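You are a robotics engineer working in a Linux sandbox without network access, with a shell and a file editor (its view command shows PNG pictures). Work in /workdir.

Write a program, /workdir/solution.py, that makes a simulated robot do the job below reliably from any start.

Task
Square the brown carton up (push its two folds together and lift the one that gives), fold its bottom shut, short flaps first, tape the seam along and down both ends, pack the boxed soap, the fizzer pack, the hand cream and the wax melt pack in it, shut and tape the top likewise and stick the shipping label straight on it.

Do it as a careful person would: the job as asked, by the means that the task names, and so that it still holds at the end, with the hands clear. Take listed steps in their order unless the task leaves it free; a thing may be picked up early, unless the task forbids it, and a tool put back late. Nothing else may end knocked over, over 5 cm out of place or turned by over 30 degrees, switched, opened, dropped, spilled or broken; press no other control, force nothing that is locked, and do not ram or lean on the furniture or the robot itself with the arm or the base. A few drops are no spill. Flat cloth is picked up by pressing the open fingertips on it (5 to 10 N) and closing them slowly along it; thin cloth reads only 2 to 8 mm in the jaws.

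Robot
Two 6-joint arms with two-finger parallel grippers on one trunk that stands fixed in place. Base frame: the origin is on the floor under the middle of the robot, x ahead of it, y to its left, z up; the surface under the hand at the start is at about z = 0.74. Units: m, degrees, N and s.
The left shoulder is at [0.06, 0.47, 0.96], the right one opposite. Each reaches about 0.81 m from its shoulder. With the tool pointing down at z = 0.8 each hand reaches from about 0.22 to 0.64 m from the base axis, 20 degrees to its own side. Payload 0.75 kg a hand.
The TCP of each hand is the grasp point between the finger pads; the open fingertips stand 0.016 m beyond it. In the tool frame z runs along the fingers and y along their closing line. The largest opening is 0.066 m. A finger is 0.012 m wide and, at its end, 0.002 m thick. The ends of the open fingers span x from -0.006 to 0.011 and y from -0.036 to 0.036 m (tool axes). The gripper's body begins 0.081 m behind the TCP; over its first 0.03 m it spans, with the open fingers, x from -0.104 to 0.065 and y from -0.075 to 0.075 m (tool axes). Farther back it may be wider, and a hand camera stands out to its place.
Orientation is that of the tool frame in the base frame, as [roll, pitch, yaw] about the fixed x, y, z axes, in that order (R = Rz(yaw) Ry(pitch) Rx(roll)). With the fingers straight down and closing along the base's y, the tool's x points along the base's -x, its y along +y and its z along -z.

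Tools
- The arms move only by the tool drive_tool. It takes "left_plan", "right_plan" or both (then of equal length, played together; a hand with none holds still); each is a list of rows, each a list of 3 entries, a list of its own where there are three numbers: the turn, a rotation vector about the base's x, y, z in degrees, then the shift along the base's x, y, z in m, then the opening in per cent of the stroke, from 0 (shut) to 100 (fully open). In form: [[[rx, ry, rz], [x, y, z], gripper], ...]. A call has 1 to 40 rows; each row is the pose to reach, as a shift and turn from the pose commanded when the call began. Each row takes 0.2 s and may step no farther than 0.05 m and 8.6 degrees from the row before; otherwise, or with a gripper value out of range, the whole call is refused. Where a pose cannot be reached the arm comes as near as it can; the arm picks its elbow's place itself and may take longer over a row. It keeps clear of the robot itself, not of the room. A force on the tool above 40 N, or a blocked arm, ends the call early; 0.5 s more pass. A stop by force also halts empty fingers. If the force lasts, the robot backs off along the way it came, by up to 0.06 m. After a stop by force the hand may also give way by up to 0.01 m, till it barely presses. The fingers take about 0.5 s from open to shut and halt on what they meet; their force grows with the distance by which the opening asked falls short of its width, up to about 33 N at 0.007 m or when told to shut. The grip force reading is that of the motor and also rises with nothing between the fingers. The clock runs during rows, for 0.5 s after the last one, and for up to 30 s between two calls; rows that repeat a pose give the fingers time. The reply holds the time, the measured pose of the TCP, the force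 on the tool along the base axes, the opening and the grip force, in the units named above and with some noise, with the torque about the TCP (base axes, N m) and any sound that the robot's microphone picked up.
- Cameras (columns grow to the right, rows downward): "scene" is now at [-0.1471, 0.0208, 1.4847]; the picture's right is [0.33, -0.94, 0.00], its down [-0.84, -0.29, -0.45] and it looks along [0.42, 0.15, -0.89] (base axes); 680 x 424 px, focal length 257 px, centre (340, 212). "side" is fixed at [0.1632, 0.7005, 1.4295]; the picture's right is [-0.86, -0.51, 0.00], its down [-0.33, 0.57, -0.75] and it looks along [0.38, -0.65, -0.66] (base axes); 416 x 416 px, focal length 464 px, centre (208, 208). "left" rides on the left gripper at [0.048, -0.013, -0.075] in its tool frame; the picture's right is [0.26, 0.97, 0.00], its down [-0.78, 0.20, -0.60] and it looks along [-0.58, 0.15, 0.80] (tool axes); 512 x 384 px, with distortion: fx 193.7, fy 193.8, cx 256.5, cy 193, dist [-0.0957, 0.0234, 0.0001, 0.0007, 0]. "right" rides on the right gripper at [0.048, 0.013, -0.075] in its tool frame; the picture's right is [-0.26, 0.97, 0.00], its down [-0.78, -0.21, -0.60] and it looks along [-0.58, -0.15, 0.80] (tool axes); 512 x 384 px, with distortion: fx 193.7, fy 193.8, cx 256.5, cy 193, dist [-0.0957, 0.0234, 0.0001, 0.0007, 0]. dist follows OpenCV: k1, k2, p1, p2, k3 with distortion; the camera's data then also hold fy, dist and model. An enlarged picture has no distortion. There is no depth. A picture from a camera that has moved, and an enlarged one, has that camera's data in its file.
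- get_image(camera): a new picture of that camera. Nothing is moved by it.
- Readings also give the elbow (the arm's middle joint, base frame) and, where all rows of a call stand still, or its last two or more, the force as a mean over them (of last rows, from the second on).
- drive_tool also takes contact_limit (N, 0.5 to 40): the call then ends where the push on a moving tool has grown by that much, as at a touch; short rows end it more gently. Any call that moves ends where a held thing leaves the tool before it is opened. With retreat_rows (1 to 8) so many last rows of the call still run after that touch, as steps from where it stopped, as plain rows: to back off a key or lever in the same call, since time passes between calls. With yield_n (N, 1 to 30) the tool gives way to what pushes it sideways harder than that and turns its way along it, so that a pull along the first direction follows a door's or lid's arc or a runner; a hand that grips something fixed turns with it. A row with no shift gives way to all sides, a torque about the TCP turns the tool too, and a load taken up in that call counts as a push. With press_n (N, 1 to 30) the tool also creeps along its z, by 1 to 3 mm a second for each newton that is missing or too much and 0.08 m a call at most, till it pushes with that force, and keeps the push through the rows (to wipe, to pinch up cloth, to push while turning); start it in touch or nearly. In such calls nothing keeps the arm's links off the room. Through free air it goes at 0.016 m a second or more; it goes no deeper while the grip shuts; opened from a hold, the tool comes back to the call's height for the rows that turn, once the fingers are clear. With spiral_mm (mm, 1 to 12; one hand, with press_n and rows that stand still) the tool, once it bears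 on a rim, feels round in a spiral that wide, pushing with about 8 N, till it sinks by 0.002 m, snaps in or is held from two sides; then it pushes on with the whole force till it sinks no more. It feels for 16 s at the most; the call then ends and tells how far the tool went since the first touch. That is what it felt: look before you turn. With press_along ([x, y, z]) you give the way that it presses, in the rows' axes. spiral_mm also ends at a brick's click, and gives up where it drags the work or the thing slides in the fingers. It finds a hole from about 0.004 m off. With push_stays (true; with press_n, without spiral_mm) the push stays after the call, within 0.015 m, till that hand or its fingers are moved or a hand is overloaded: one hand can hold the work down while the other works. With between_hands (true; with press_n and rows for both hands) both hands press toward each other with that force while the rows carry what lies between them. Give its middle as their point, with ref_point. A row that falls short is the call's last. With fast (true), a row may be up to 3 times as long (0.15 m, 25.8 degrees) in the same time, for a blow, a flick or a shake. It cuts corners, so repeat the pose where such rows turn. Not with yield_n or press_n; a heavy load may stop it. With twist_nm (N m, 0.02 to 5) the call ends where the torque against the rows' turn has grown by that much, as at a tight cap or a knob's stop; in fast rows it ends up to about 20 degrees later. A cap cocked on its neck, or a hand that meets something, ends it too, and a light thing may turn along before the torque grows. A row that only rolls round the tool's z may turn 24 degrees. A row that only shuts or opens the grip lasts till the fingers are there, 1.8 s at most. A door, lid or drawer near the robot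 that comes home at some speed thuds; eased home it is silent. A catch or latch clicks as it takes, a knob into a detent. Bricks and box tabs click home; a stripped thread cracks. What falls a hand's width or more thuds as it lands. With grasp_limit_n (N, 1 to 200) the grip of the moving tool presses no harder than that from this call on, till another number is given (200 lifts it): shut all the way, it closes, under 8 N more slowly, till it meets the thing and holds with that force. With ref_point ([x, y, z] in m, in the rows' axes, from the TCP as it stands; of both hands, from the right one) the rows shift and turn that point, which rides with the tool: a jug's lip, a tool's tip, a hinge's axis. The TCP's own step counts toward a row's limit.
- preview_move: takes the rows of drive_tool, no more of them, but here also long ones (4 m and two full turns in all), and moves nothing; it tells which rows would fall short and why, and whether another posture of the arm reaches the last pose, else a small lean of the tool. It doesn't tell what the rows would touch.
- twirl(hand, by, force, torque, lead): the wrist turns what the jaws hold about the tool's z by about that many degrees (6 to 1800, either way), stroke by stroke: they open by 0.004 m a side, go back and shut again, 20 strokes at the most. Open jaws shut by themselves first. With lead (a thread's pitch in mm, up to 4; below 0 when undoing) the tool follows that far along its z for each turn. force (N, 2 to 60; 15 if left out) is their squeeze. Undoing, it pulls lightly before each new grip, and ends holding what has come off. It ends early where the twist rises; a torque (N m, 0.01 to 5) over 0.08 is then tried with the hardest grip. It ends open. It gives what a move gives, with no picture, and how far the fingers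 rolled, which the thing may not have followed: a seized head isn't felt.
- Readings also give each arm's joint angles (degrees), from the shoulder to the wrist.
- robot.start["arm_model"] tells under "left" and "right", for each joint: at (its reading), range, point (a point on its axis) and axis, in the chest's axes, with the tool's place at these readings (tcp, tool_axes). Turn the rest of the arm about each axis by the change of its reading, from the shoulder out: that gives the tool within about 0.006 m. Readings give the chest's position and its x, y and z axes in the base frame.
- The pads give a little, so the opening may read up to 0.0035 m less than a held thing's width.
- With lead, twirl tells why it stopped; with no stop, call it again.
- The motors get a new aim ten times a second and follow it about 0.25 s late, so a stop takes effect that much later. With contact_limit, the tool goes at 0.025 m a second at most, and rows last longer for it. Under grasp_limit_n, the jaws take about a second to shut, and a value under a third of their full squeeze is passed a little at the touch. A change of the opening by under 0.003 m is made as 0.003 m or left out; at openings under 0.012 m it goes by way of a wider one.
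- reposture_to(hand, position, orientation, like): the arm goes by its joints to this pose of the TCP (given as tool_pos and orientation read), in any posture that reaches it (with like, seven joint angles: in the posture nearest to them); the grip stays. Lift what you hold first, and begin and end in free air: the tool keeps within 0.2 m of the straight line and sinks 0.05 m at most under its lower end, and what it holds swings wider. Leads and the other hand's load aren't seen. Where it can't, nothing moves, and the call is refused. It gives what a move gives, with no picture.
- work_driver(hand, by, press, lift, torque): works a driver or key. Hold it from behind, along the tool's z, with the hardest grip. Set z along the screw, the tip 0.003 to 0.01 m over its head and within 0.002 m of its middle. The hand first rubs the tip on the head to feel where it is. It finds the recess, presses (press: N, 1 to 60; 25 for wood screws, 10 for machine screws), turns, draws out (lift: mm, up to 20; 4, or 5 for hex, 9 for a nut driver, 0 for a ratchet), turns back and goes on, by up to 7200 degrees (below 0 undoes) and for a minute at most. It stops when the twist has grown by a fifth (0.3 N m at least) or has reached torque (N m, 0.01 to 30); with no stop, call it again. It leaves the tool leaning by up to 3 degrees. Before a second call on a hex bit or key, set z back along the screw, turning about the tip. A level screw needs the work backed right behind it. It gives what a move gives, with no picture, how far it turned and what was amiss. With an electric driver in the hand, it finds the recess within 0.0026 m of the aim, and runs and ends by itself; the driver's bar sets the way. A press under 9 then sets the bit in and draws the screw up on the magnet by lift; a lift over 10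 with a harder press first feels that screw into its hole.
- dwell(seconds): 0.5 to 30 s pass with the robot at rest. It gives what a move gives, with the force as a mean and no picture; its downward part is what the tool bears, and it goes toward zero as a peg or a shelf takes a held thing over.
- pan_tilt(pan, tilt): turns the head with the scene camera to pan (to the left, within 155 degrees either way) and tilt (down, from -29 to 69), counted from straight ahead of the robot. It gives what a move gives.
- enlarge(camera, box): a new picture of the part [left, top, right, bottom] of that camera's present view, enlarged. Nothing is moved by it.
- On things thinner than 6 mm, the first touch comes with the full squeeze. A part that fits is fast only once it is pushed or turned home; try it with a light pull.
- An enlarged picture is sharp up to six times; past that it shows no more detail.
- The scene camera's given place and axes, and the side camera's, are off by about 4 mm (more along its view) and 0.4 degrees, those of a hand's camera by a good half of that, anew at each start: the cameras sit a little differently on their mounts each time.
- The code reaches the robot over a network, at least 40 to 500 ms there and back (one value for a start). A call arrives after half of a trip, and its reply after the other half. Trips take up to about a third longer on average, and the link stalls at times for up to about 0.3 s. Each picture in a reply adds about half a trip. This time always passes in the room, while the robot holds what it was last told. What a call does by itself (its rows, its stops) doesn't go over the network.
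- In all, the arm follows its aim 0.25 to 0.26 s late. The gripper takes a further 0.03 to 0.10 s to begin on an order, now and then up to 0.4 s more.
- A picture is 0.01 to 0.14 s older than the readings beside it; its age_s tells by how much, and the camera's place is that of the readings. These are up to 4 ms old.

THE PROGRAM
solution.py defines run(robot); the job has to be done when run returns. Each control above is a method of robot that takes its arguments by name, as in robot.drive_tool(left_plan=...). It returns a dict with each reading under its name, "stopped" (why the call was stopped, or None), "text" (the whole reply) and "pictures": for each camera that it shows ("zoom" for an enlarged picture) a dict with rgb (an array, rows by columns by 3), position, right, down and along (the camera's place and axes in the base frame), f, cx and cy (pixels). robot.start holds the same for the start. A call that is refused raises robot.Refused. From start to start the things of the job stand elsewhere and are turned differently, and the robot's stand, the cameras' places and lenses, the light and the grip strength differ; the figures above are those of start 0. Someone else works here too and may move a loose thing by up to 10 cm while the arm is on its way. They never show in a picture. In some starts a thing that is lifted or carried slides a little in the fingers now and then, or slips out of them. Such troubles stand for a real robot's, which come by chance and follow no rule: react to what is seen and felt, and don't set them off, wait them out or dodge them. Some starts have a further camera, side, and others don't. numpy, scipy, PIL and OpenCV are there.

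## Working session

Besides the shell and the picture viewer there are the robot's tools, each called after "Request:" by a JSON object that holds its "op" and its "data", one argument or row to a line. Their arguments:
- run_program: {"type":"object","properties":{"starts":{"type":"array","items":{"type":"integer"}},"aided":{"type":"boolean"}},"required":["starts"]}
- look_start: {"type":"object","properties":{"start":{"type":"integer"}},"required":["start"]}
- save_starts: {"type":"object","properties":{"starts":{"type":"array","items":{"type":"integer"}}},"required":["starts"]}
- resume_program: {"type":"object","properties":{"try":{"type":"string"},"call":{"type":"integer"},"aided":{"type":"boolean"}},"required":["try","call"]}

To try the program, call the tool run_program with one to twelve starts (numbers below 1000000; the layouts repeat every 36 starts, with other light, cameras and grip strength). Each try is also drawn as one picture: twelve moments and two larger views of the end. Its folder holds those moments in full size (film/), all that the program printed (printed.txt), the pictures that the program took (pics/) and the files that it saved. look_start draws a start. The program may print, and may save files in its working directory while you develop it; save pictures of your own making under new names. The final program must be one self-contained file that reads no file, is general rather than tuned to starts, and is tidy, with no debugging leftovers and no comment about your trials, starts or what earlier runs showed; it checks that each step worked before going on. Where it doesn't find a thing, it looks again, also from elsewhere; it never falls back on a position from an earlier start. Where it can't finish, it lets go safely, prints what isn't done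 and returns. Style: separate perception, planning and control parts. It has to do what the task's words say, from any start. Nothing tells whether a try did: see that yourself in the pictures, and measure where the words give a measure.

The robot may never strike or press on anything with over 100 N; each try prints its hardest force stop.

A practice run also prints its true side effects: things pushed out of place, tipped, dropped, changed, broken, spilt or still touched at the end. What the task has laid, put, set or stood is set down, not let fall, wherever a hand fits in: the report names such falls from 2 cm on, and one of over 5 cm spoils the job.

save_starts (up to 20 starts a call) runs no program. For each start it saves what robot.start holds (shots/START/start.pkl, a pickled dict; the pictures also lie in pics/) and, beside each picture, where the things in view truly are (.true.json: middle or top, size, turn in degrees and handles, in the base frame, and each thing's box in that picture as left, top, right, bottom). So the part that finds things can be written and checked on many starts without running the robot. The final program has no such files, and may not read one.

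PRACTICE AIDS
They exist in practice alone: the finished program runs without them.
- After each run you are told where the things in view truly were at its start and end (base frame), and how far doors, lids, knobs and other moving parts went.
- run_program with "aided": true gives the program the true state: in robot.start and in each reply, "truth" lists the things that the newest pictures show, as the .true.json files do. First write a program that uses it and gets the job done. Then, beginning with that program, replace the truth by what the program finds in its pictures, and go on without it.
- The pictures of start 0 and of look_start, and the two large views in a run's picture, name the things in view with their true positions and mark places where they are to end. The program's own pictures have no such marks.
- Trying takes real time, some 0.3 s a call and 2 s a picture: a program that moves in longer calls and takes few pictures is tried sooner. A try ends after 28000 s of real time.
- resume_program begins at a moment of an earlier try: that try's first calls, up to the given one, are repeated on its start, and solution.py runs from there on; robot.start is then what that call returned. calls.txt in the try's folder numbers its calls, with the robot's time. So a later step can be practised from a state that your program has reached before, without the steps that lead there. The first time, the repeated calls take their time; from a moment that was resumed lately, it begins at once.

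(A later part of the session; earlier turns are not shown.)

```bash
cd /workdir; wc -l src/*.py; ls; ls runs | tail -20
```

```text
   205 src/control.py
   104 src/finding.py
   172 src/fitting.py
   139 src/geometry.py
   513 src/job.py
   334 src/planning.py
   267 src/routes.py
   227 src/things.py
   206 src/vision.py
   282 src/worker.py
  2449 total
build.py
dev
dry.py
m.py
pics
runs
shots
solution.py
src
start0
069_start11
070_start11
071_start11
072_start11
073_start11
073_start4
074_start4
075_start4
076_start4
077_start4
078_start4
079_start4
080_start0
080_start1
080_start2
081_start1
082_start0
082_start1
082_start9
083_start0
```

```bash
cd /workdir; cat src/geometry.py src/control.py
```

```text
import copy

import numpy as np
from scipy.spatial.transform import Rotation

# ======================================================================
# Geometry and kinematics
# ======================================================================

X, Y, Z = np.eye(3)
HANDS = ("left", "right")
SIDE = {"left": 1, "right": -1}
JOINT_LOW = np.array([-175.0, -104.0, 2.0, -175.0, -105.0, -175.0])
JOINT_HIGH = np.array([175.0, 70.0, 178.0, 175.0, 126.0, 175.0])
UPPER_ARM = np.array([0.06, 0.0, 0.3])
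FOREARM = 0.3
WRIST_TO_TCP = 0.2
REACH = 0.604  # of the wrist from the shoulder


class Failure(Exception):
    """A step of the job has not worked."""


class Spoilt(Failure):
    """A step has gone wrong in a way that trying again cannot mend."""


def unit(v):
    v = np.asarray(v, float)
    return v / np.linalg.norm(v)


def norm(v):
    return float(np.linalg.norm(v))


def sind(a):
    return np.sin(np.radians(a))


def cosd(a):
    return np.cos(np.radians(a))


def wrap(angle, period=360.0):
    return (angle + period / 2) % period - period / 2


def heading(v):
    return float(np.degrees(np.arctan2(v[1], v[0])))


def rot_z(a):
    c, s = cosd(a), sind(a)
    return np.array([[c, -s, 0], [s, c, 0], [0, 0, 1.0]])


def rot_y(a):
    c, s = cosd(a), sind(a)
    return np.array([[c, 0, s], [0, 1.0, 0], [-s, 0, c]])


def turn(axis, angle=1.0):
    """Rotation by the rotation vector axis * angle, in degrees."""
    return Rotation.from_rotvec(np.radians(np.asarray(axis, float) * angle)).as_matrix()


def rotvec(R):
    return np.degrees(Rotation.from_matrix(R).as_rotvec())


def frame_zx(z, x):
    """Tool axes with the fingers along z and the camera on the side of x."""
    z = unit(z)
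    x = unit(x - z * (x @ z))
    return np.column_stack([x, np.cross(z, x), z])


def shoulder(hand):
    return np.array([0.06, 0.47 * SIDE[hand], 0.96])


def arm_chain(hand, q):
    """Tool position and axes, and a point and the direction of each joint axis."""
    s = -SIDE[hand]
    upper = rot_z(s * q[0]) @ rot_y(q[1])
    elbow = shoulder(hand) + upper @ UPPER_ARM
    fore = upper @ rot_y(q[2])
    wrist = elbow + fore[:, 2] * FOREARM
    hand_axes = fore @ rot_z(s * q[3]) @ rot_y(q[4])
    R = hand_axes @ rot_z(s * q[5])
    points = np.array([shoulder(hand), shoulder(hand), elbow, wrist, wrist, wrist])
    axes = np.array([s * Z, upper[:, 1], upper[:, 1], s * fore[:, 2], hand_axes[:, 1], s * R[:, 2]])
    return wrist + R[:, 2] * WRIST_TO_TCP, R, points, axes


def forward(hand, q):
    return arm_chain(hand, q)[:2]


def jacobian(hand, q, point=None):
    """Shift (m) of a point on the tool and its turn (rad) for a radian of each joint."""
    p, _, points, axes = arm_chain(hand, q)
    return np.vstack([np.cross(axes, (p if point is None else point) - points).T, axes.T])


def postures(hand, p, R):
    """The joint angles that reach a pose: one set for each bend of the wrist, or none."""
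    s = -SIDE[hand]
    w = p - R[:, 2] * WRIST_TO_TCP - shoulder(hand)
    a, b, d = norm(UPPER_ARM), FOREARM, norm(w)
    if not 0.05 < d < a + b - 1e-4:
        return []
    waist = heading(w)
    lean = np.degrees(np.arctan2(np.hypot(w[0], w[1]), w[2]))
    q2 = lean - np.degrees(np.arccos((a * a + d * d - b * b) / (2 * a * d)) + np.arctan2(UPPER_ARM[0], UPPER_ARM[2]))
    q3 = lean + np.degrees(np.arccos((b * b + d * d - a * a) / (2 * b * d))) - q2
    M = (rot_z(waist) @ rot_y(q2 + q3)).T @ R
    bend = np.degrees(np.arccos(np.clip(M[2, 2], -1, 1)))
    return [np.array([s * waist, q2, q3, s * heading(k * M[:, 2]), k * bend, s * heading(k * M[2] * [-1, 1, 0])])
            for k in (1, -1)]


def joint_margin(q):
    return float(min((q - JOINT_LOW).min(), (JOINT_HIGH - q).min()))


def within_reach(hand, p, R):
    """A position drawn in toward the shoulder, by up to 3 cm, if the arm is too short for it."""
    wrist = p - WRIST_TO_TCP * R[:, 2] - shoulder(hand)
    return p - unit(wrist) * np.clip(norm(wrist) - REACH, 0, 0.03)


def nearest_posture(hand, p, R, like):
    options = postures(hand, p, R)
    if not options:
        raise Failure(f"the {hand} hand cannot reach {np.round(p, 3)}")
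    return min(options, key=lambda q: np.abs(q - like).sum())
from geometry import *

# ======================================================================
# Control: soft arms with friction
# ======================================================================

DEADBAND = np.array([0.17, 0.62, 0.40, 0.06, 0.10, 0.18])  # degrees a joint trails its command
SAG = np.array([0.0, 2.5, 1.2, 0.0, 0.0, 0.0])  # degrees for each metre of the hand's lever
HAND_MASS_CENTRE = np.array([-0.01, 0.0, -0.10])
GIVE = np.array([0.76, 0.30, 0.25, 0.9, 0.4, 2.7])  # degrees a joint yields to a N m
NO_PUSH = np.zeros(3)
STRAIGHT_WRIST = 15.0


class Arms:
    """Moves the hands along true poses, allowing for zero errors, sag and friction of the joints."""

    def __init__(self, robot):
        self.robot = robot
        self.reply = robot.start
        self.zero = {h: np.zeros(6) for h in HANDS}
        self.grip = {h: 100.0 for h in HANDS}
        self.load = {h: (0.0, np.zeros(3)) for h in HANDS}
        self.point = {h: np.zeros(3) for h in HANDS}  # where the hand pushes, in tool axes
        self.aim, self.sent, self.lean, self.trim, self.push = {}, {}, {}, {}, {}
        for h in HANDS:
            self.adopt(h, sagging=True)

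    # ---- readings

    def read_pose(self, hand):
        axes = Rotation.from_euler("xyz", self.reply[hand + "_orientation"], degrees=True).as_matrix()
        return np.array(self.reply[hand + "_tool_pos"]), axes

    def read_joints(self, hand):
        q = np.delete(self.reply[hand + "_joint angles"], 2)
        options = postures(hand, *self.read_pose(hand))
        best = min(options, key=lambda o: np.abs(o - q).sum(), default=q)
        return best if np.abs(best - q).max() < 1 else q

    def joints(self, hand):
        return self.read_joints(hand) + self.zero[hand]

    def pose(self, hand):
        return forward(hand, self.joints(hand))

    def aimed(self, hand):
        return forward(hand, self.aim[hand])

    def width(self, hand):
        return self.reply[hand + "_grip_width"]

    def force(self, hand):
        return np.array(self.reply[hand + "_force"])

    # ---- commands

    def sag(self, hand, q):
        p, R = forward(hand, q)
        weight, centre = self.load[hand]
        return (SAG * jacobian(hand, q, p + R @ HAND_MASS_CENTRE)[2]
                + GIVE * weight * jacobian(hand, q, p + R @ centre)[2])

    def adopt(self, hand, sagging=False):
        """Take the measured pose for the commanded one."""
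        q = self.read_joints(hand)
        self.aim[hand] = q + self.zero[hand]
        self.sent[hand] = q + self.sag(hand, q) if sagging else q
        self.lean[hand] = np.zeros(6)
        self.trim[hand] = np.zeros(6)
        self.push[hand] = np.zeros(3)

    def command_rows(self, hand, path):
        """For each step of a path: joints to command, grip, joints aimed at, side of the friction, push."""
        rows = [(self.sent[hand], self.grip[hand], self.aim[hand], self.lean[hand], self.push[hand])]
        for q, grip, push in path:
            lean = np.clip(rows[-1][3] + (q - rows[-1][2]) / 0.05, -1, 1)
            p, R = forward(hand, q)
            give = GIVE * (push @ jacobian(hand, q, p + R @ self.point[hand])[:3])
            allowance = self.sag(hand, q) + DEADBAND * lean + self.trim[hand] + give
            rows.append((q - self.zero[hand] + allowance, grip, q, lean, push))
        return rows

    @staticmethod
    def smoothed(rows):
        """Split rows that step too far, or change the allowance for friction and load too fast."""
        out = {h: [] for h in rows}
        for i in range(1, len(next(iter(rows.values())))):
            parts = 1
            for h in rows:
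                a, b = rows[h][i - 1], rows[h][i]
                (p0, R0), (p1, R1) = forward(h, a[0]), forward(h, b[0])
                parts = max(parts, norm(p1 - p0) / 0.045, norm(rotvec(R1 @ R0.T)) / 8,
                            np.abs(b[0] - b[2] - a[0] + a[2]).max() / 0.65)
            parts = int(np.ceil(parts))
            for h in rows:
                a, b = rows[h][i - 1], rows[h][i]
                out[h] += [(a[0] + t * (b[0] - a[0]), b[1], a[2] + t * (b[2] - a[2]), b[3], b[4])
                           for t in np.arange(1, parts + 1) / parts]
        return out

    def play(self, paths, hold=1, **options):
        """Run paths {hand: [(joints, grip, push)]} together; False if the robot ended them early."""
        count = max(len(path) for path in paths.values()) + hold
        rows = self.smoothed({h: self.command_rows(h, path + path[-1:] * (count - len(path)))
                              for h, path in paths.items()})
        for first in range(0, len(next(iter(rows.values()))), 40):
            plans = {}
            for h in rows:
                p0, R0 = forward(h, self.sent[h])
                poses = [(*forward(h, row[0]), row[1]) for row in rows[h][first:first + 40]]
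                plans[h + "_plan"] = [[rotvec(R @ R0.T).tolist(), (p - p0).tolist(), float(grip)] for p, R, grip in poses]
            self.reply = self.robot.drive_tool(**plans, **options)
            for h in rows:
                self.sent[h], self.grip[h], self.aim[h], self.lean[h], self.push[h] = rows[h][first:first + 40][-1]
            if self.reply["stopped"] or "out of reach" in self.reply["text"]:
                for h in rows:
                    self.adopt(h)
                return False
        return True

    def line_paths(self, routes, step, swing):
        """Joint paths along straight lines through routes {hand: [(position, axes, grip, push)]}; None keeps a value."""
        now = {h: (*self.aimed(h), self.grip[h], self.push[h]) for h in routes}
        paths = {h: [] for h in routes}
        for i in range(max(len(route) for route in routes.values())):
            goal = {}
            for h, route in routes.items():
                given = tuple(route[min(i, len(route) - 1)]) + (None, None, None)
                goal[h] = [now[h][k] if given[k] is None else given[k] for k in range(4)]
            turns = {h: rotvec(goal[h][1] @ now[h][1].T) for h in routes}
            count = max(max(norm(goal[h][0] - now[h][0]) / step, norm(turns[h]) / swing) for h in routes)
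            count = max(1, int(np.ceil(count - 1e-6)))
            for h in routes:
                for part in np.arange(1, count + 1) / count:
                    like = paths[h][-1][0] if paths[h] else self.aim[h]
                    p, push = (now[h][k] + part * (goal[h][k] - now[h][k]) for k in (0, 3))
                    R = turn(turns[h], part) @ now[h][1]
                    paths[h].append((nearest_posture(h, within_reach(h, p, R), R, like), goal[h][2], push))
            now = goal
        return paths

    def move(self, step=0.03, swing=6.0, hold=1, left=None, right=None, **options):
        routes = {h: route for h, route in zip(HANDS, (left, right)) if route is not None}
        return self.play(self.line_paths(routes, step, swing), hold, **options)

    def joint_path(self, hand, start, end, grip):
        samples = [start + t * (end - start) for t in np.linspace(0, 1, 120)]
        poses = [forward(hand, q) for q in samples]
        path, last = [], 0
        for i in range(1, len(samples) - 1):
            (p0, R0), (p1, R1) = poses[last], poses[i + 1]
            if norm(p1 - p0) > 0.03 or np.trace(R1 @ R0.T) < 1 + 2 * cosd(6) or np.abs(samples[i + 1] - samples[last]).max() > 10:
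                path.append((samples[i], grip, NO_PUSH))
                last = i
        return path + [(end, grip, NO_PUSH)]

    def bend_over(self, hand, q):
        """Take the wrist through its straight position, which rows cannot follow, to the joint angles q."""
        row = self.command_rows(hand, [(q, self.grip[hand], NO_PUSH)])[-1]
        p, R = forward(hand, row[0])
        self.reply = self.robot.reposture_to(hand=hand, position=p.tolist(), like=np.insert(row[0], 2, 0).tolist(),
                                             orientation=Rotation.from_matrix(R).as_euler("xyz", degrees=True).tolist())
        self.sent[hand], self.grip[hand], self.aim[hand], self.lean[hand], self.push[hand] = row

    def travel(self, left=None, right=None, hold=1, bend=1):
        """Move by the joints through routes of poses (position, axes[, grip]) or of joint angles."""
        paths = {}
        for h, route in zip(HANDS, (left, right)):
            if route is None:
                continue
            q, grip, paths[h] = self.aim[h], self.grip[h], []
            for goal in route:
                if isinstance(goal, np.ndarray):
                    end = goal
                else:
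                    end = nearest_posture(h, goal[0], goal[1], np.array([0, 0, 0, 0, 900.0 * bend, 0]))
                    grip = goal[2] if len(goal) > 2 else grip
                paths[h] += self.joint_path(h, q, end, grip)
                q = end
        for h, path in paths.items():
            straight = [i for i, step in enumerate(path[:-1]) if abs(step[0][4]) < STRAIGHT_WRIST]
            if straight:
                if straight[0] > 0 and not self.play({h: path[:straight[0]]}, 0):
                    return False
                self.bend_over(h, path[straight[-1] + 1][0])
                paths[h] = path[straight[-1] + 1:]
        return self.play(paths, hold)

    def settle(self, *hands, tolerance=0.0013, tries=3):
        """In free air, trim the commands until the hands stand where they were sent.

        A joint that has to go back passes its goal a little, so that it comes to rest from the same side as before.
        """
        for _ in range(tries):
            paths = {}
            for h in hands:
                if norm(self.pose(h)[0] - self.aimed(h)[0]) > tolerance:
                    error = self.aim[h] - self.joints(h)
                    error[np.abs(error) < 0.04] = 0
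                    self.trim[h] = self.trim[h] + np.clip(error, -1.5, 1.5)
                    beyond = self.aim[h] + 0.15 * np.sign(error) * (error * self.lean[h] <= 0)
                    paths[h] = [(q, self.grip[h], NO_PUSH) for q in (beyond, beyond, self.aim[h])]
            if not paths or not self.play(paths):
                break
```

```bash
cd /workdir; cat src/vision.py src/things.py
```

```text
from control import *
import cv2
from scipy import sparse
from scipy.sparse.linalg import spsolve

# ======================================================================
# Perception: cameras and their calibration
# ======================================================================


class View:
    """A picture with the place, axes (right, down, along) and lens of its camera."""

    def __init__(self, camera, picture):
        self.camera = camera
        self.rgb = np.asarray(picture["rgb"])
        self.place = np.array(picture["position"], float)
        self.axes = Rotation.from_matrix(np.column_stack([picture[k] for k in ("right", "down", "along")])).as_matrix()
        self.told = self.place, self.axes
        self.joints = None
        self.focal = np.array([picture["f"], picture.get("fy", picture["f"])])
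        self.middle = np.array([picture["cx"], picture["cy"]])
        self.dist = np.array(picture.get("dist", np.zeros(5)), float)
        self.size = np.array(self.rgb.shape[1::-1])

    def pixels_of(self, x, y, depth):
        """Column and row of points that are given in the camera's axes."""
        depth = np.maximum(depth, 1e-3)
        x, y = x / depth, y / depth
        if self.dist.any():
            k1, k2, p1, p2, k3 = self.dist.tolist()
            r = np.minimum(x * x + y * y, 9)
            s = 1 + r * (k1 + r * (k2 + r * k3))
            x, y = x * s + 2 * p1 * x * y + p2 * (r + 2 * x * x), y * s + p1 * (r + 2 * y * y) + 2 * p2 * x * y
        return float(self.middle[0]) + float(self.focal[0]) * x, float(self.middle[1]) + float(self.focal[1]) * y

    def project(self, points):
        return np.stack(self.pixels_of(*np.moveaxis((np.asarray(points, float) - self.place) @ self.axes, -1, 0)), -1)

    def own_rays(self, pixels):
        """Unit rays through pixels, in the camera's axes."""
        flat = ((np.asarray(pixels, float) - self.middle) / self.focal).reshape(-1, 1, 2)
        if self.dist.any():
            flat = cv2.undistortPointsIter(flat, np.eye(3), self.dist, None, None, (cv2.TERM_CRITERIA_COUNT, 20, 0))
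        rays = np.column_stack([flat[:, 0], np.ones(len(flat))])
        return (rays / np.linalg.norm(rays, axis=1, keepdims=True)).reshape(np.shape(pixels)[:-1] + (3,))

    def on_plane(self, pixels, point, normal=Z):
        rays = self.own_rays(pixels) @ self.axes.T
        return self.place + rays * ((point - self.place) @ normal / (rays @ normal))[..., None]

    def inside(self, pixels, margin=1):
        return ((pixels > margin) & (pixels < self.size - margin)).all(-1)

    def sample(self, points, image=None):
        """Colours (or values of an image of the picture's size) where a grid of points shows."""
        uv = (self.project(points) - 0.5).astype(np.float32)
        return cv2.remap(self.rgb if image is None else image, uv[..., 0], uv[..., 1], cv2.INTER_LINEAR,
                         borderMode=cv2.BORDER_REPLICATE)


class Cameras:
    """Takes pictures and puts their cameras where they truly are."""

    def __init__(self, robot, arms):
        self.robot, self.arms = robot, arms
        self.error = {camera: np.zeros(6) for camera in HANDS + ("scene",)}  # shift (m) and turn (degrees)
        self.mount, self.whole = {}, None
        for h in HANDS:
            p, R = arms.read_pose(h)
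            view = View(h, robot.start["pictures"][h])
            self.mount[h] = R.T @ (view.place - p), R.T @ view.axes

    def locate(self, view):
        error = self.error[view.camera]
        if view.camera in HANDS:
            p, R = forward(view.camera, view.joints + self.arms.zero[view.camera])
            offset, axes = self.mount[view.camera]
            view.place, view.axes = p + R @ (offset + error[:3]), R @ turn(error[3:]) @ axes
        else:
            view.place, view.axes = view.told[0] + error[:3], turn(error[3:]) @ view.told[1]
        return view

    def take(self, camera, box=None):
        if box is None:
            view = View(camera, self.robot.get_image(camera=camera)["pictures"][camera])
        else:
            view = View(camera, self.robot.enlarge(camera=camera, box=[int(round(b)) for b in box])["pictures"]["zoom"])
        if camera in HANDS:
            offset, axes = self.mount[camera]
            R = view.axes @ axes.T
            view.joints = nearest_posture(camera, view.place - R @ offset, R, self.arms.read_joints(camera))
        elif box is None:
            self.whole = view
        return self.locate(view)

    def close_up(self, point, width):
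        """The scene camera's enlarged picture of a patch that wide round a point."""
        whole = self.locate(self.whole)
        half = min(0.5, whole.focal[0] * width / norm(point - whole.place) / whole.size[0] / 2) * whole.size
        middle = np.clip(whole.project(point), half, whole.size - half)
        return self.take("scene", np.r_[middle - half, middle + half])


def features(view):
    """Rays and descriptors of the picture's distinct spots, leaving out the robot's dark hands."""
    dark = cv2.morphologyEx((view.rgb.max(2) < 70).astype(np.uint8), cv2.MORPH_OPEN, np.ones((7, 7)))
    mask = 1 - cv2.dilate(dark, np.ones((11, 11))) if view.camera in HANDS else None
    grey = cv2.cvtColor(view.rgb, cv2.COLOR_RGB2GRAY)
    spots, marks = cv2.SIFT_create(1200, contrastThreshold=0.02).detectAndCompute(grey, mask)
    if len(spots) < 2:
        return np.zeros((0, 3)), np.zeros((0, 128))
    return view.own_rays(np.array([s.pt for s in spots]) + 0.25), np.sqrt(marks / marks.sum(1, keepdims=True))


def matches(first, second):
    """Pairs of rays, of two pictures, that show the same spot."""
    if min(len(first[0]), len(second[0])) < 10:
        return []
    distance = np.sqrt(np.maximum(2 - 2 * first[1] @ second[1].T, 0))
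    best, two = distance.argmin(1), np.partition(distance, 1, axis=1)
    good = (two[:, 0] < 0.75 * two[:, 1]) & (distance.argmin(0)[best] == np.arange(len(best)))
    a, b = first[0][good], second[0][best[good]]
    if len(a) < 10:
        return []
    _, kept = cv2.findEssentialMat(a[:, :2] / a[:, 2:], b[:, :2] / b[:, 2:], np.eye(3), cv2.RANSAC, 0.999, 0.005)
    if kept is None or kept.sum() < 10:
        return []
    return list(zip(a[kept.ravel() > 0], b[kept.ravel() > 0]))


def tracks(views):
    """Spots seen in three pictures or more: picture, spot and ray of each sighting, and the spots' places."""
    found, parent = [features(view) for view in views], {}

    def root(key):
        while parent.setdefault(key, key) != key:
            key = parent[key]
        return key

    for j, view in enumerate(views):
        for i in range(j):
            if view.camera in HANDS or views[i].camera in HANDS:
                for a, b in matches(found[i], found[j]):
                    parent[root((i, *a))] = root((j, *b))
    groups = {}
    for key in list(parent):
        groups.setdefault(root(key), []).append(key)
    sightings, places = [], []
    for group in groups.values():
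        if len(group) < 3 or len({key[0] for key in group}) < len(group):
            continue
        origins = np.array([views[key[0]].place for key in group])
        rays = np.array([views[key[0]].axes @ key[1:] for key in group])
        across = np.eye(3) - rays[:, :, None] * rays[:, None, :]
        if np.linalg.eigvalsh(across.sum(0))[0] < 0.02:
            continue
        place = np.linalg.solve(across.sum(0), np.einsum("nij,nj->i", across, origins))
        if all(unit(place - o) @ ray > cosd(9) for o, ray in zip(origins, rays)):
            sightings += [(key[0], len(places), *key[1:]) for key in group]
            places.append(place)
    table = np.array(sightings).reshape(-1, 5)
    return table[:, 0].astype(int), table[:, 1].astype(int), table[:, 2:], np.array(places)


def calibrate(cameras, views):
    """Bundle adjustment for the joints' zeros and the cameras' mounts; gives the good sightings of each view."""
    seen_in, spot, own_rays, places = tracks(views)
    if len(places) < 20:
        return np.zeros(len(views), int)
    first = {"left": 0, "right": 12, "scene": 24}
    spread = np.r_[np.tile([1.0, 1.0, 1.0, 2.5, 2.5, 2.5] + [0.003] * 3 + [0.3] * 3, 2), [0.005] * 3, [0.5] * 3,
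                   np.concatenate([np.repeat([0.001, 0.18] if v.camera in HANDS else [2e-5, 0.005], 3) for v in views])]
    values, count, scale = np.zeros(len(spread)), len(spot), np.repeat([1, np.pi / 180], 3)
    for step in range(25):
        for h in HANDS:
            cameras.arms.zero[h], cameras.error[h] = values[first[h]:first[h] + 12].reshape(2, 6).copy()
        cameras.error["scene"] = values[24:30].copy()
        effect = np.zeros((len(views), 6, len(values)))
        for i, view in enumerate(views):
            cameras.locate(view)
            k, own = first[view.camera], 30 + 6 * i
            view.place, view.axes = view.place + values[own:own + 3], turn(values[own + 3:own + 6]) @ view.axes
            effect[i, :, own:own + 6] = np.diag(scale)
            if view.camera in HANDS:
                q = view.joints + cameras.arms.zero[view.camera]
                effect[i, :, k:k + 6] = np.radians(jacobian(view.camera, q, view.place))
                effect[i, :, k + 6:k + 12] = np.kron(np.eye(2), forward(view.camera, q)[1]) * scale
            else:
                effect[i, :, k:k + 6] = np.diag(scale)
        rays = np.einsum("nij,nj->ni", np.array([v.axes for v in views])[seen_in], own_rays)
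        towards = places[spot] - np.array([v.place for v in views])[seen_in]
        far = np.linalg.norm(towards, axis=1, keepdims=True)
        towards /= far
        miss = np.linalg.norm(towards - rays, axis=1)
        weight = 1 / np.hypot(1, miss / max(0.003, 0.05 * 0.7 ** step)) / 0.002
        across = (np.eye(3) - towards[:, :, None] * towards[:, None, :]) / far[:, :, None]
        blocks = np.concatenate([-across, np.cross(np.eye(3), rays[:, None, :]), across], 2) * weight[:, None, None]
        columns = np.hstack([seen_in[:, None] * 6 + np.arange(6), 6 * len(views) + spot[:, None] * 3 + np.arange(3)])
        slope = sparse.csr_matrix((blocks.ravel(), (np.repeat(np.arange(3 * count), 9), np.repeat(columns, 3, 0).ravel())))
        slope = slope @ sparse.block_diag([sparse.csr_matrix(effect.reshape(-1, len(values))), sparse.eye(places.size)])
        prior = np.r_[spread ** -2, np.ones(places.size)]
        pull = slope.T @ ((towards - rays) * weight[:, None]).ravel() + prior * np.r_[values, np.zeros(places.size)]
        change = spsolve((slope.T @ slope + sparse.diags(prior)).tocsc(), -pull)
        values, places = values + change[:len(values)], places + change[len(values):].reshape(-1, 3)
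    return np.bincount(seen_in[miss < 0.006], minlength=len(views))
from geometry import *

# ======================================================================
# The things of the job
# ======================================================================

TABLE = 0.74
LENGTH, WIDTH, HEIGHT, FLAP, CARD = 0.22, 0.15, 0.101, 0.075, 0.0035  # the carton, inside its creases
SHORT_HINGE, LONG_HINGE = 0.047, 0.051  # from the middle of the walls
BOARD = 0.008
PACKS = {"boxed soap": (0.078, 0.050, 0.030), "fizzer pack": (0.078, 0.042, 0.038),
         "hand cream": (0.085, 0.036, 0.032), "wax melt pack": (0.070, 0.052, 0.026)}
LABEL_SIZE = (0.114, 0.076, 0.0004)
FEEDER_TOP = TABLE + 0.075
ROLLER, ROLLER_RADIUS = np.array([0.104, -0.0613, 0.0]), 0.0125  # from the roll's middle; x runs to the gun's nose
HANDLE_Y, HUB_TOP, KNOB_WIDTH = -0.0265, 0.0245, 0.028
GUN_HEIGHT = TABLE + 0.029


class Block:
    """A box, or a cylinder about its z axis."""

    def __init__(self, centre, size, axes=np.eye(3), colour=None, is_round=False):
        self.centre, self.half, self.axes = np.asarray(centre, float), np.asarray(size, float) / 2, axes
        self.colour, self.is_round = colour, is_round

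    def placed(self, origin, axes=np.eye(3)):
        return Block(origin + axes @ self.centre, 2 * self.half, axes @ self.axes, self.colour, self.is_round)

    def grown(self, by):
        return Block(self.centre, 2 * (self.half + by), self.axes, self.colour, self.is_round)

    def distance(self, points):
        """How far points are from the block; negative inside it."""
        d = np.abs((points - self.centre) @ self.axes)
        if self.is_round:
            d = np.stack([np.hypot(d[..., 0], d[..., 1]), d[..., 2]], -1) - self.half[1:]
        else:
            d = d - self.half
        return np.linalg.norm(np.maximum(d, 0), axis=-1) + np.minimum(d.max(-1), 0)

    def hides(self, points, eye):
        """Whether the block stands between the eye and each point."""
        start, way = (points - self.centre) @ self.axes, (eye - points) @ self.axes + 1e-9
        half = np.maximum(self.half - 0.0003, 1e-5)
        a, b = (-half - start) / way, (half - start) / way
        near, far = np.minimum(a, b), np.maximum(a, b)
        if self.is_round:
            speed = (way[:, :2] ** 2).sum(1)
            closest = -(start * way)[:, :2].sum(1) / speed
            inside = (half[0] ** 2 - (start[:, :2] ** 2).sum(1)) / speed + closest ** 2
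            chord = np.sign(inside) * np.sqrt(np.abs(inside))
            near[:, :2], far[:, :2] = (closest - chord)[:, None], (closest + chord)[:, None]
        return np.maximum(near.max(1), 0) < np.minimum(far.min(1), 1)

    def edges(self, spacing):
        """Points along the edges, and the edges' directions."""
        points, directions = [], []
        if self.is_round:
            angles = np.arange(0, 2 * np.pi, spacing / self.half[0])
            ring = np.column_stack([np.cos(angles), np.sin(angles), 0 * angles])
            points, directions = [(ring + Z) * self.half, (ring - Z) * self.half], [np.cross(Z, ring)] * 2
        for k in range(0 if self.is_round else 3):
            count = int(2 * self.half[k] / spacing)
            for a, b in ((1, 1), (1, -1), (-1, 1), (-1, -1)):
                line = np.column_stack([(np.arange(count) * 2 + 1.0) / max(count, 1) - 1, [a] * count, [b] * count])
                points.append(np.roll(line, k, 1) * self.half)
                directions.append(np.tile(np.eye(3)[k], (count, 1)))
        return self.centre + np.vstack(points) @ self.axes.T, np.vstack(directions) @ self.axes.T

    def skin(self, spacing):
        """Points spread over the surface."""
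        grid = np.stack(np.meshgrid(*[np.linspace(-1, 1, int(2 * h / spacing) + 2) for h in self.half]), -1).reshape(-1, 3)
        grid = grid[np.abs(grid).max(1) == 1]
        if self.is_round:
            grid[:, :2] *= (np.abs(grid[:, :2]).max(1) / np.maximum(np.hypot(grid[:, 0], grid[:, 1]), 1e-9))[:, None]
        return self.centre + (grid * self.half) @ self.axes.T


def span(x, y, z, **traits):
    """The box between two values of each coordinate."""
    low, high = np.array([x, y, z]).T
    return Block((low + high) / 2, high - low, **traits)


def cylinder(centre, radius, low, high, **traits):
    return Block([centre[0], centre[1], (low + high) / 2], [2 * radius, 2 * radius, high - low], is_round=True, **traits)


class Thing:
    """Blocks in their own frame, and where that frame is."""

    def __init__(self, parts, place, axes):
        self.parts, self.place, self.axes = parts, np.asarray(place, float), axes

    def blocks(self):
        return [part.placed(self.place, self.axes) for part in self.parts]

    def at(self, point):
        return self.place + self.axes @ point

    def moved(self, place, axes=None):
        other = copy.copy(self)
        other.place, other.axes = np.asarray(place, float), self.axes if axes is None else axes
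        return other

    def shifted(self, shift, angle, axis=Z):
        return self.moved(self.place + shift, turn(axis, angle) @ self.axes)

    @property
    def yaw(self):
        return heading(self.axes[:, 0])


class Carton(Thing):
    """A tube of four walls about the z axis, x along the long ones, with four flaps at each end.

    shear is the angle between the walls; flaps[end][wall] is how far a flap is folded in, where end 1 is
    at +z and the walls are at +x, -x (short) and +y, -y (long).
    """

    def __init__(self, place, axes, shear=90.0, flaps=np.zeros((2, 4))):
        self.shear, self.flaps = shear, np.array(flaps, float)
        slant = np.array([-cosd(shear), sind(shear), 0])
        sides = [(X * LENGTH / 2, slant, WIDTH), (-X * LENGTH / 2, -slant, WIDTH),
                 (slant * WIDTH / 2, -X, LENGTH), (-slant * WIDTH / 2, X, LENGTH)]
        parts = []
        for k, (middle, along, length) in enumerate(sides):
            out = np.cross(along, Z)
            middle = middle + out * CARD / 2
            parts.append(Block(middle, (length, CARD, HEIGHT), np.column_stack([along, -out, Z])))
            for end, way in enumerate((-Z, Z)):
                flap = cosd(self.flaps[end, k]) * way - sind(self.flaps[end, k]) * out
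                hinge = middle + way * (SHORT_HINGE if k < 2 else LONG_HINGE)
                parts.append(Block(hinge + flap * FLAP / 2, (length - 0.006, CARD, FLAP),
                                   np.column_stack([along, np.cross(flap, along), flap])))
        super().__init__(parts, place, axes)

    def changed(self, shear=None, flaps=None):
        """The same carton with other angles, still resting on the table if it lies."""
        shear = self.shear if shear is None else shear
        lift = (sind(shear) - sind(self.shear)) * WIDTH / 2 * self.axes[2, 1]
        return Carton(self.place + lift * Z, self.axes, shear, self.flaps if flaps is None else flaps)

    def folded(self, short, long):
        """The same carton with the flaps of the upper end at other angles."""
        return self.changed(flaps=[self.flaps[0], [short, short, long, long]])


def lying_carton(spot, yaw, shear, flaps=np.zeros((2, 4))):
    """The carton on a long wall; with yaw 90 its end 1 points away from the robot."""
    along = rot_z(yaw) @ X
    height = TABLE + CARD + WIDTH / 2 * sind(shear)
    return Carton([spot[0], spot[1], height], np.column_stack([along, Z, np.cross(along, Z)]), shear, flaps)


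def standing_carton(spot, yaw, lower_flaps, upper_flaps=(0, 0, 0, 0)):
    """The carton on one end, whose flaps are all shut (90) or all straight (0)."""
    height = TABLE + LONG_HINGE + (CARD / 2 if lower_flaps else FLAP)
    return Carton([spot[0], spot[1], height], rot_z(yaw), 90.0, [[lower_flaps] * 4, upper_flaps])


HANDLE = [span((-0.19, -0.06), (HANDLE_Y - 0.01, HANDLE_Y + 0.01), (-0.014, 0.014), colour="red")]
ROLL = [cylinder((0, 0), 0.054, -0.024, 0.024, colour="tape"), cylinder((0, 0), 0.0375, -0.023, HUB_TOP, colour="red")]


def gun(place, axes):
    return Thing(HANDLE + ROLL + [cylinder(ROLLER, ROLLER_RADIUS, -0.025, 0.025)], place, axes)


def pack(name, place, axes):
    return Thing([Block(np.zeros(3), PACKS[name], colour=name)], place, axes)


def label(place, axes):
    return Thing([Block(np.zeros(3), LABEL_SIZE, colour="white")], place, axes)


def drooping_label(place, axes):
    """The label held by its near third, from which the other two hang down."""
    size = np.array(LABEL_SIZE) / [3, 1, 1]
    parts, crease = [], -LABEL_SIZE[0] / 2 * X
    for bend in (0, 12, 24):
        along = size[0] * rot_y(bend) @ X
        parts.append(Block(crease + along / 2, size, rot_y(bend), "white"))
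        crease = crease + along
    return Thing(parts, place, axes)


def feeder(shipping_label):
    """The feeder under a label that has not been taken yet."""
    return Thing([span((-0.033, 0.085), (-0.06, 0.06), (-0.075, -0.001))], shipping_label.place, shipping_label.axes)


def board(packs):
    """The board under packs that have not been taken yet."""
    middle = np.mean([one.place for one in packs], 0)
    yaw = np.degrees(np.angle(sum(np.exp(2j * np.radians(one.yaw)) for one in packs))) / 2
    return Thing([Block(np.zeros(3), (0.2, 0.15, BOARD))], [middle[0], middle[1], TABLE + BOARD / 2], rot_z(yaw))


def hand_parts(width):
    """The gripper in its tool frame: the body, then the fingers."""
    body = [span((-0.024, 0.017), (-0.077, 0.077), (-0.1, -0.072)), span((0, 0.065), (-0.022, 0.022), (-0.1, -0.07)),
            span((-0.105, 0), (-0.028, 0.028), (-0.14, -0.095)), cylinder((0, 0), 0.035, -0.235, -0.1)]
    fingers = [span(x, sorted([side * width / 2, side * (width / 2 + thick)]), z) for side in (1, -1)
               for x, thick, z in (((-0.008, 0.013), 0.005, (-0.005, 0.016)), ((-0.016, 0.019), 0.013, (-0.035, -0.005)),
                                   ((-0.027, 0.028), 0.022, (-0.072, -0.035)))]
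    return body, fingers


def limb(start, end, radius):
    return Block((start + end) / 2, (2 * radius, 2 * radius, norm(end - start) + radius),
                 frame_zx(end - start, np.cross(end - start, Z)), is_round=True)


def arm_blocks(hand, q, width):
    p, R, joints, _ = arm_chain(hand, q)
    return ([part.placed(p, R) for parts in hand_parts(width) for part in parts]
            + [limb(joints[2], joints[3], 0.035), limb(joints[1], joints[2], 0.04)])


ROBOT_PLATE = span((-0.2, 0.178), (-0.56, 0.56), (0.775, 0.835))


def all_blocks(things):
    return [block for thing in things for block in thing.blocks()]
```

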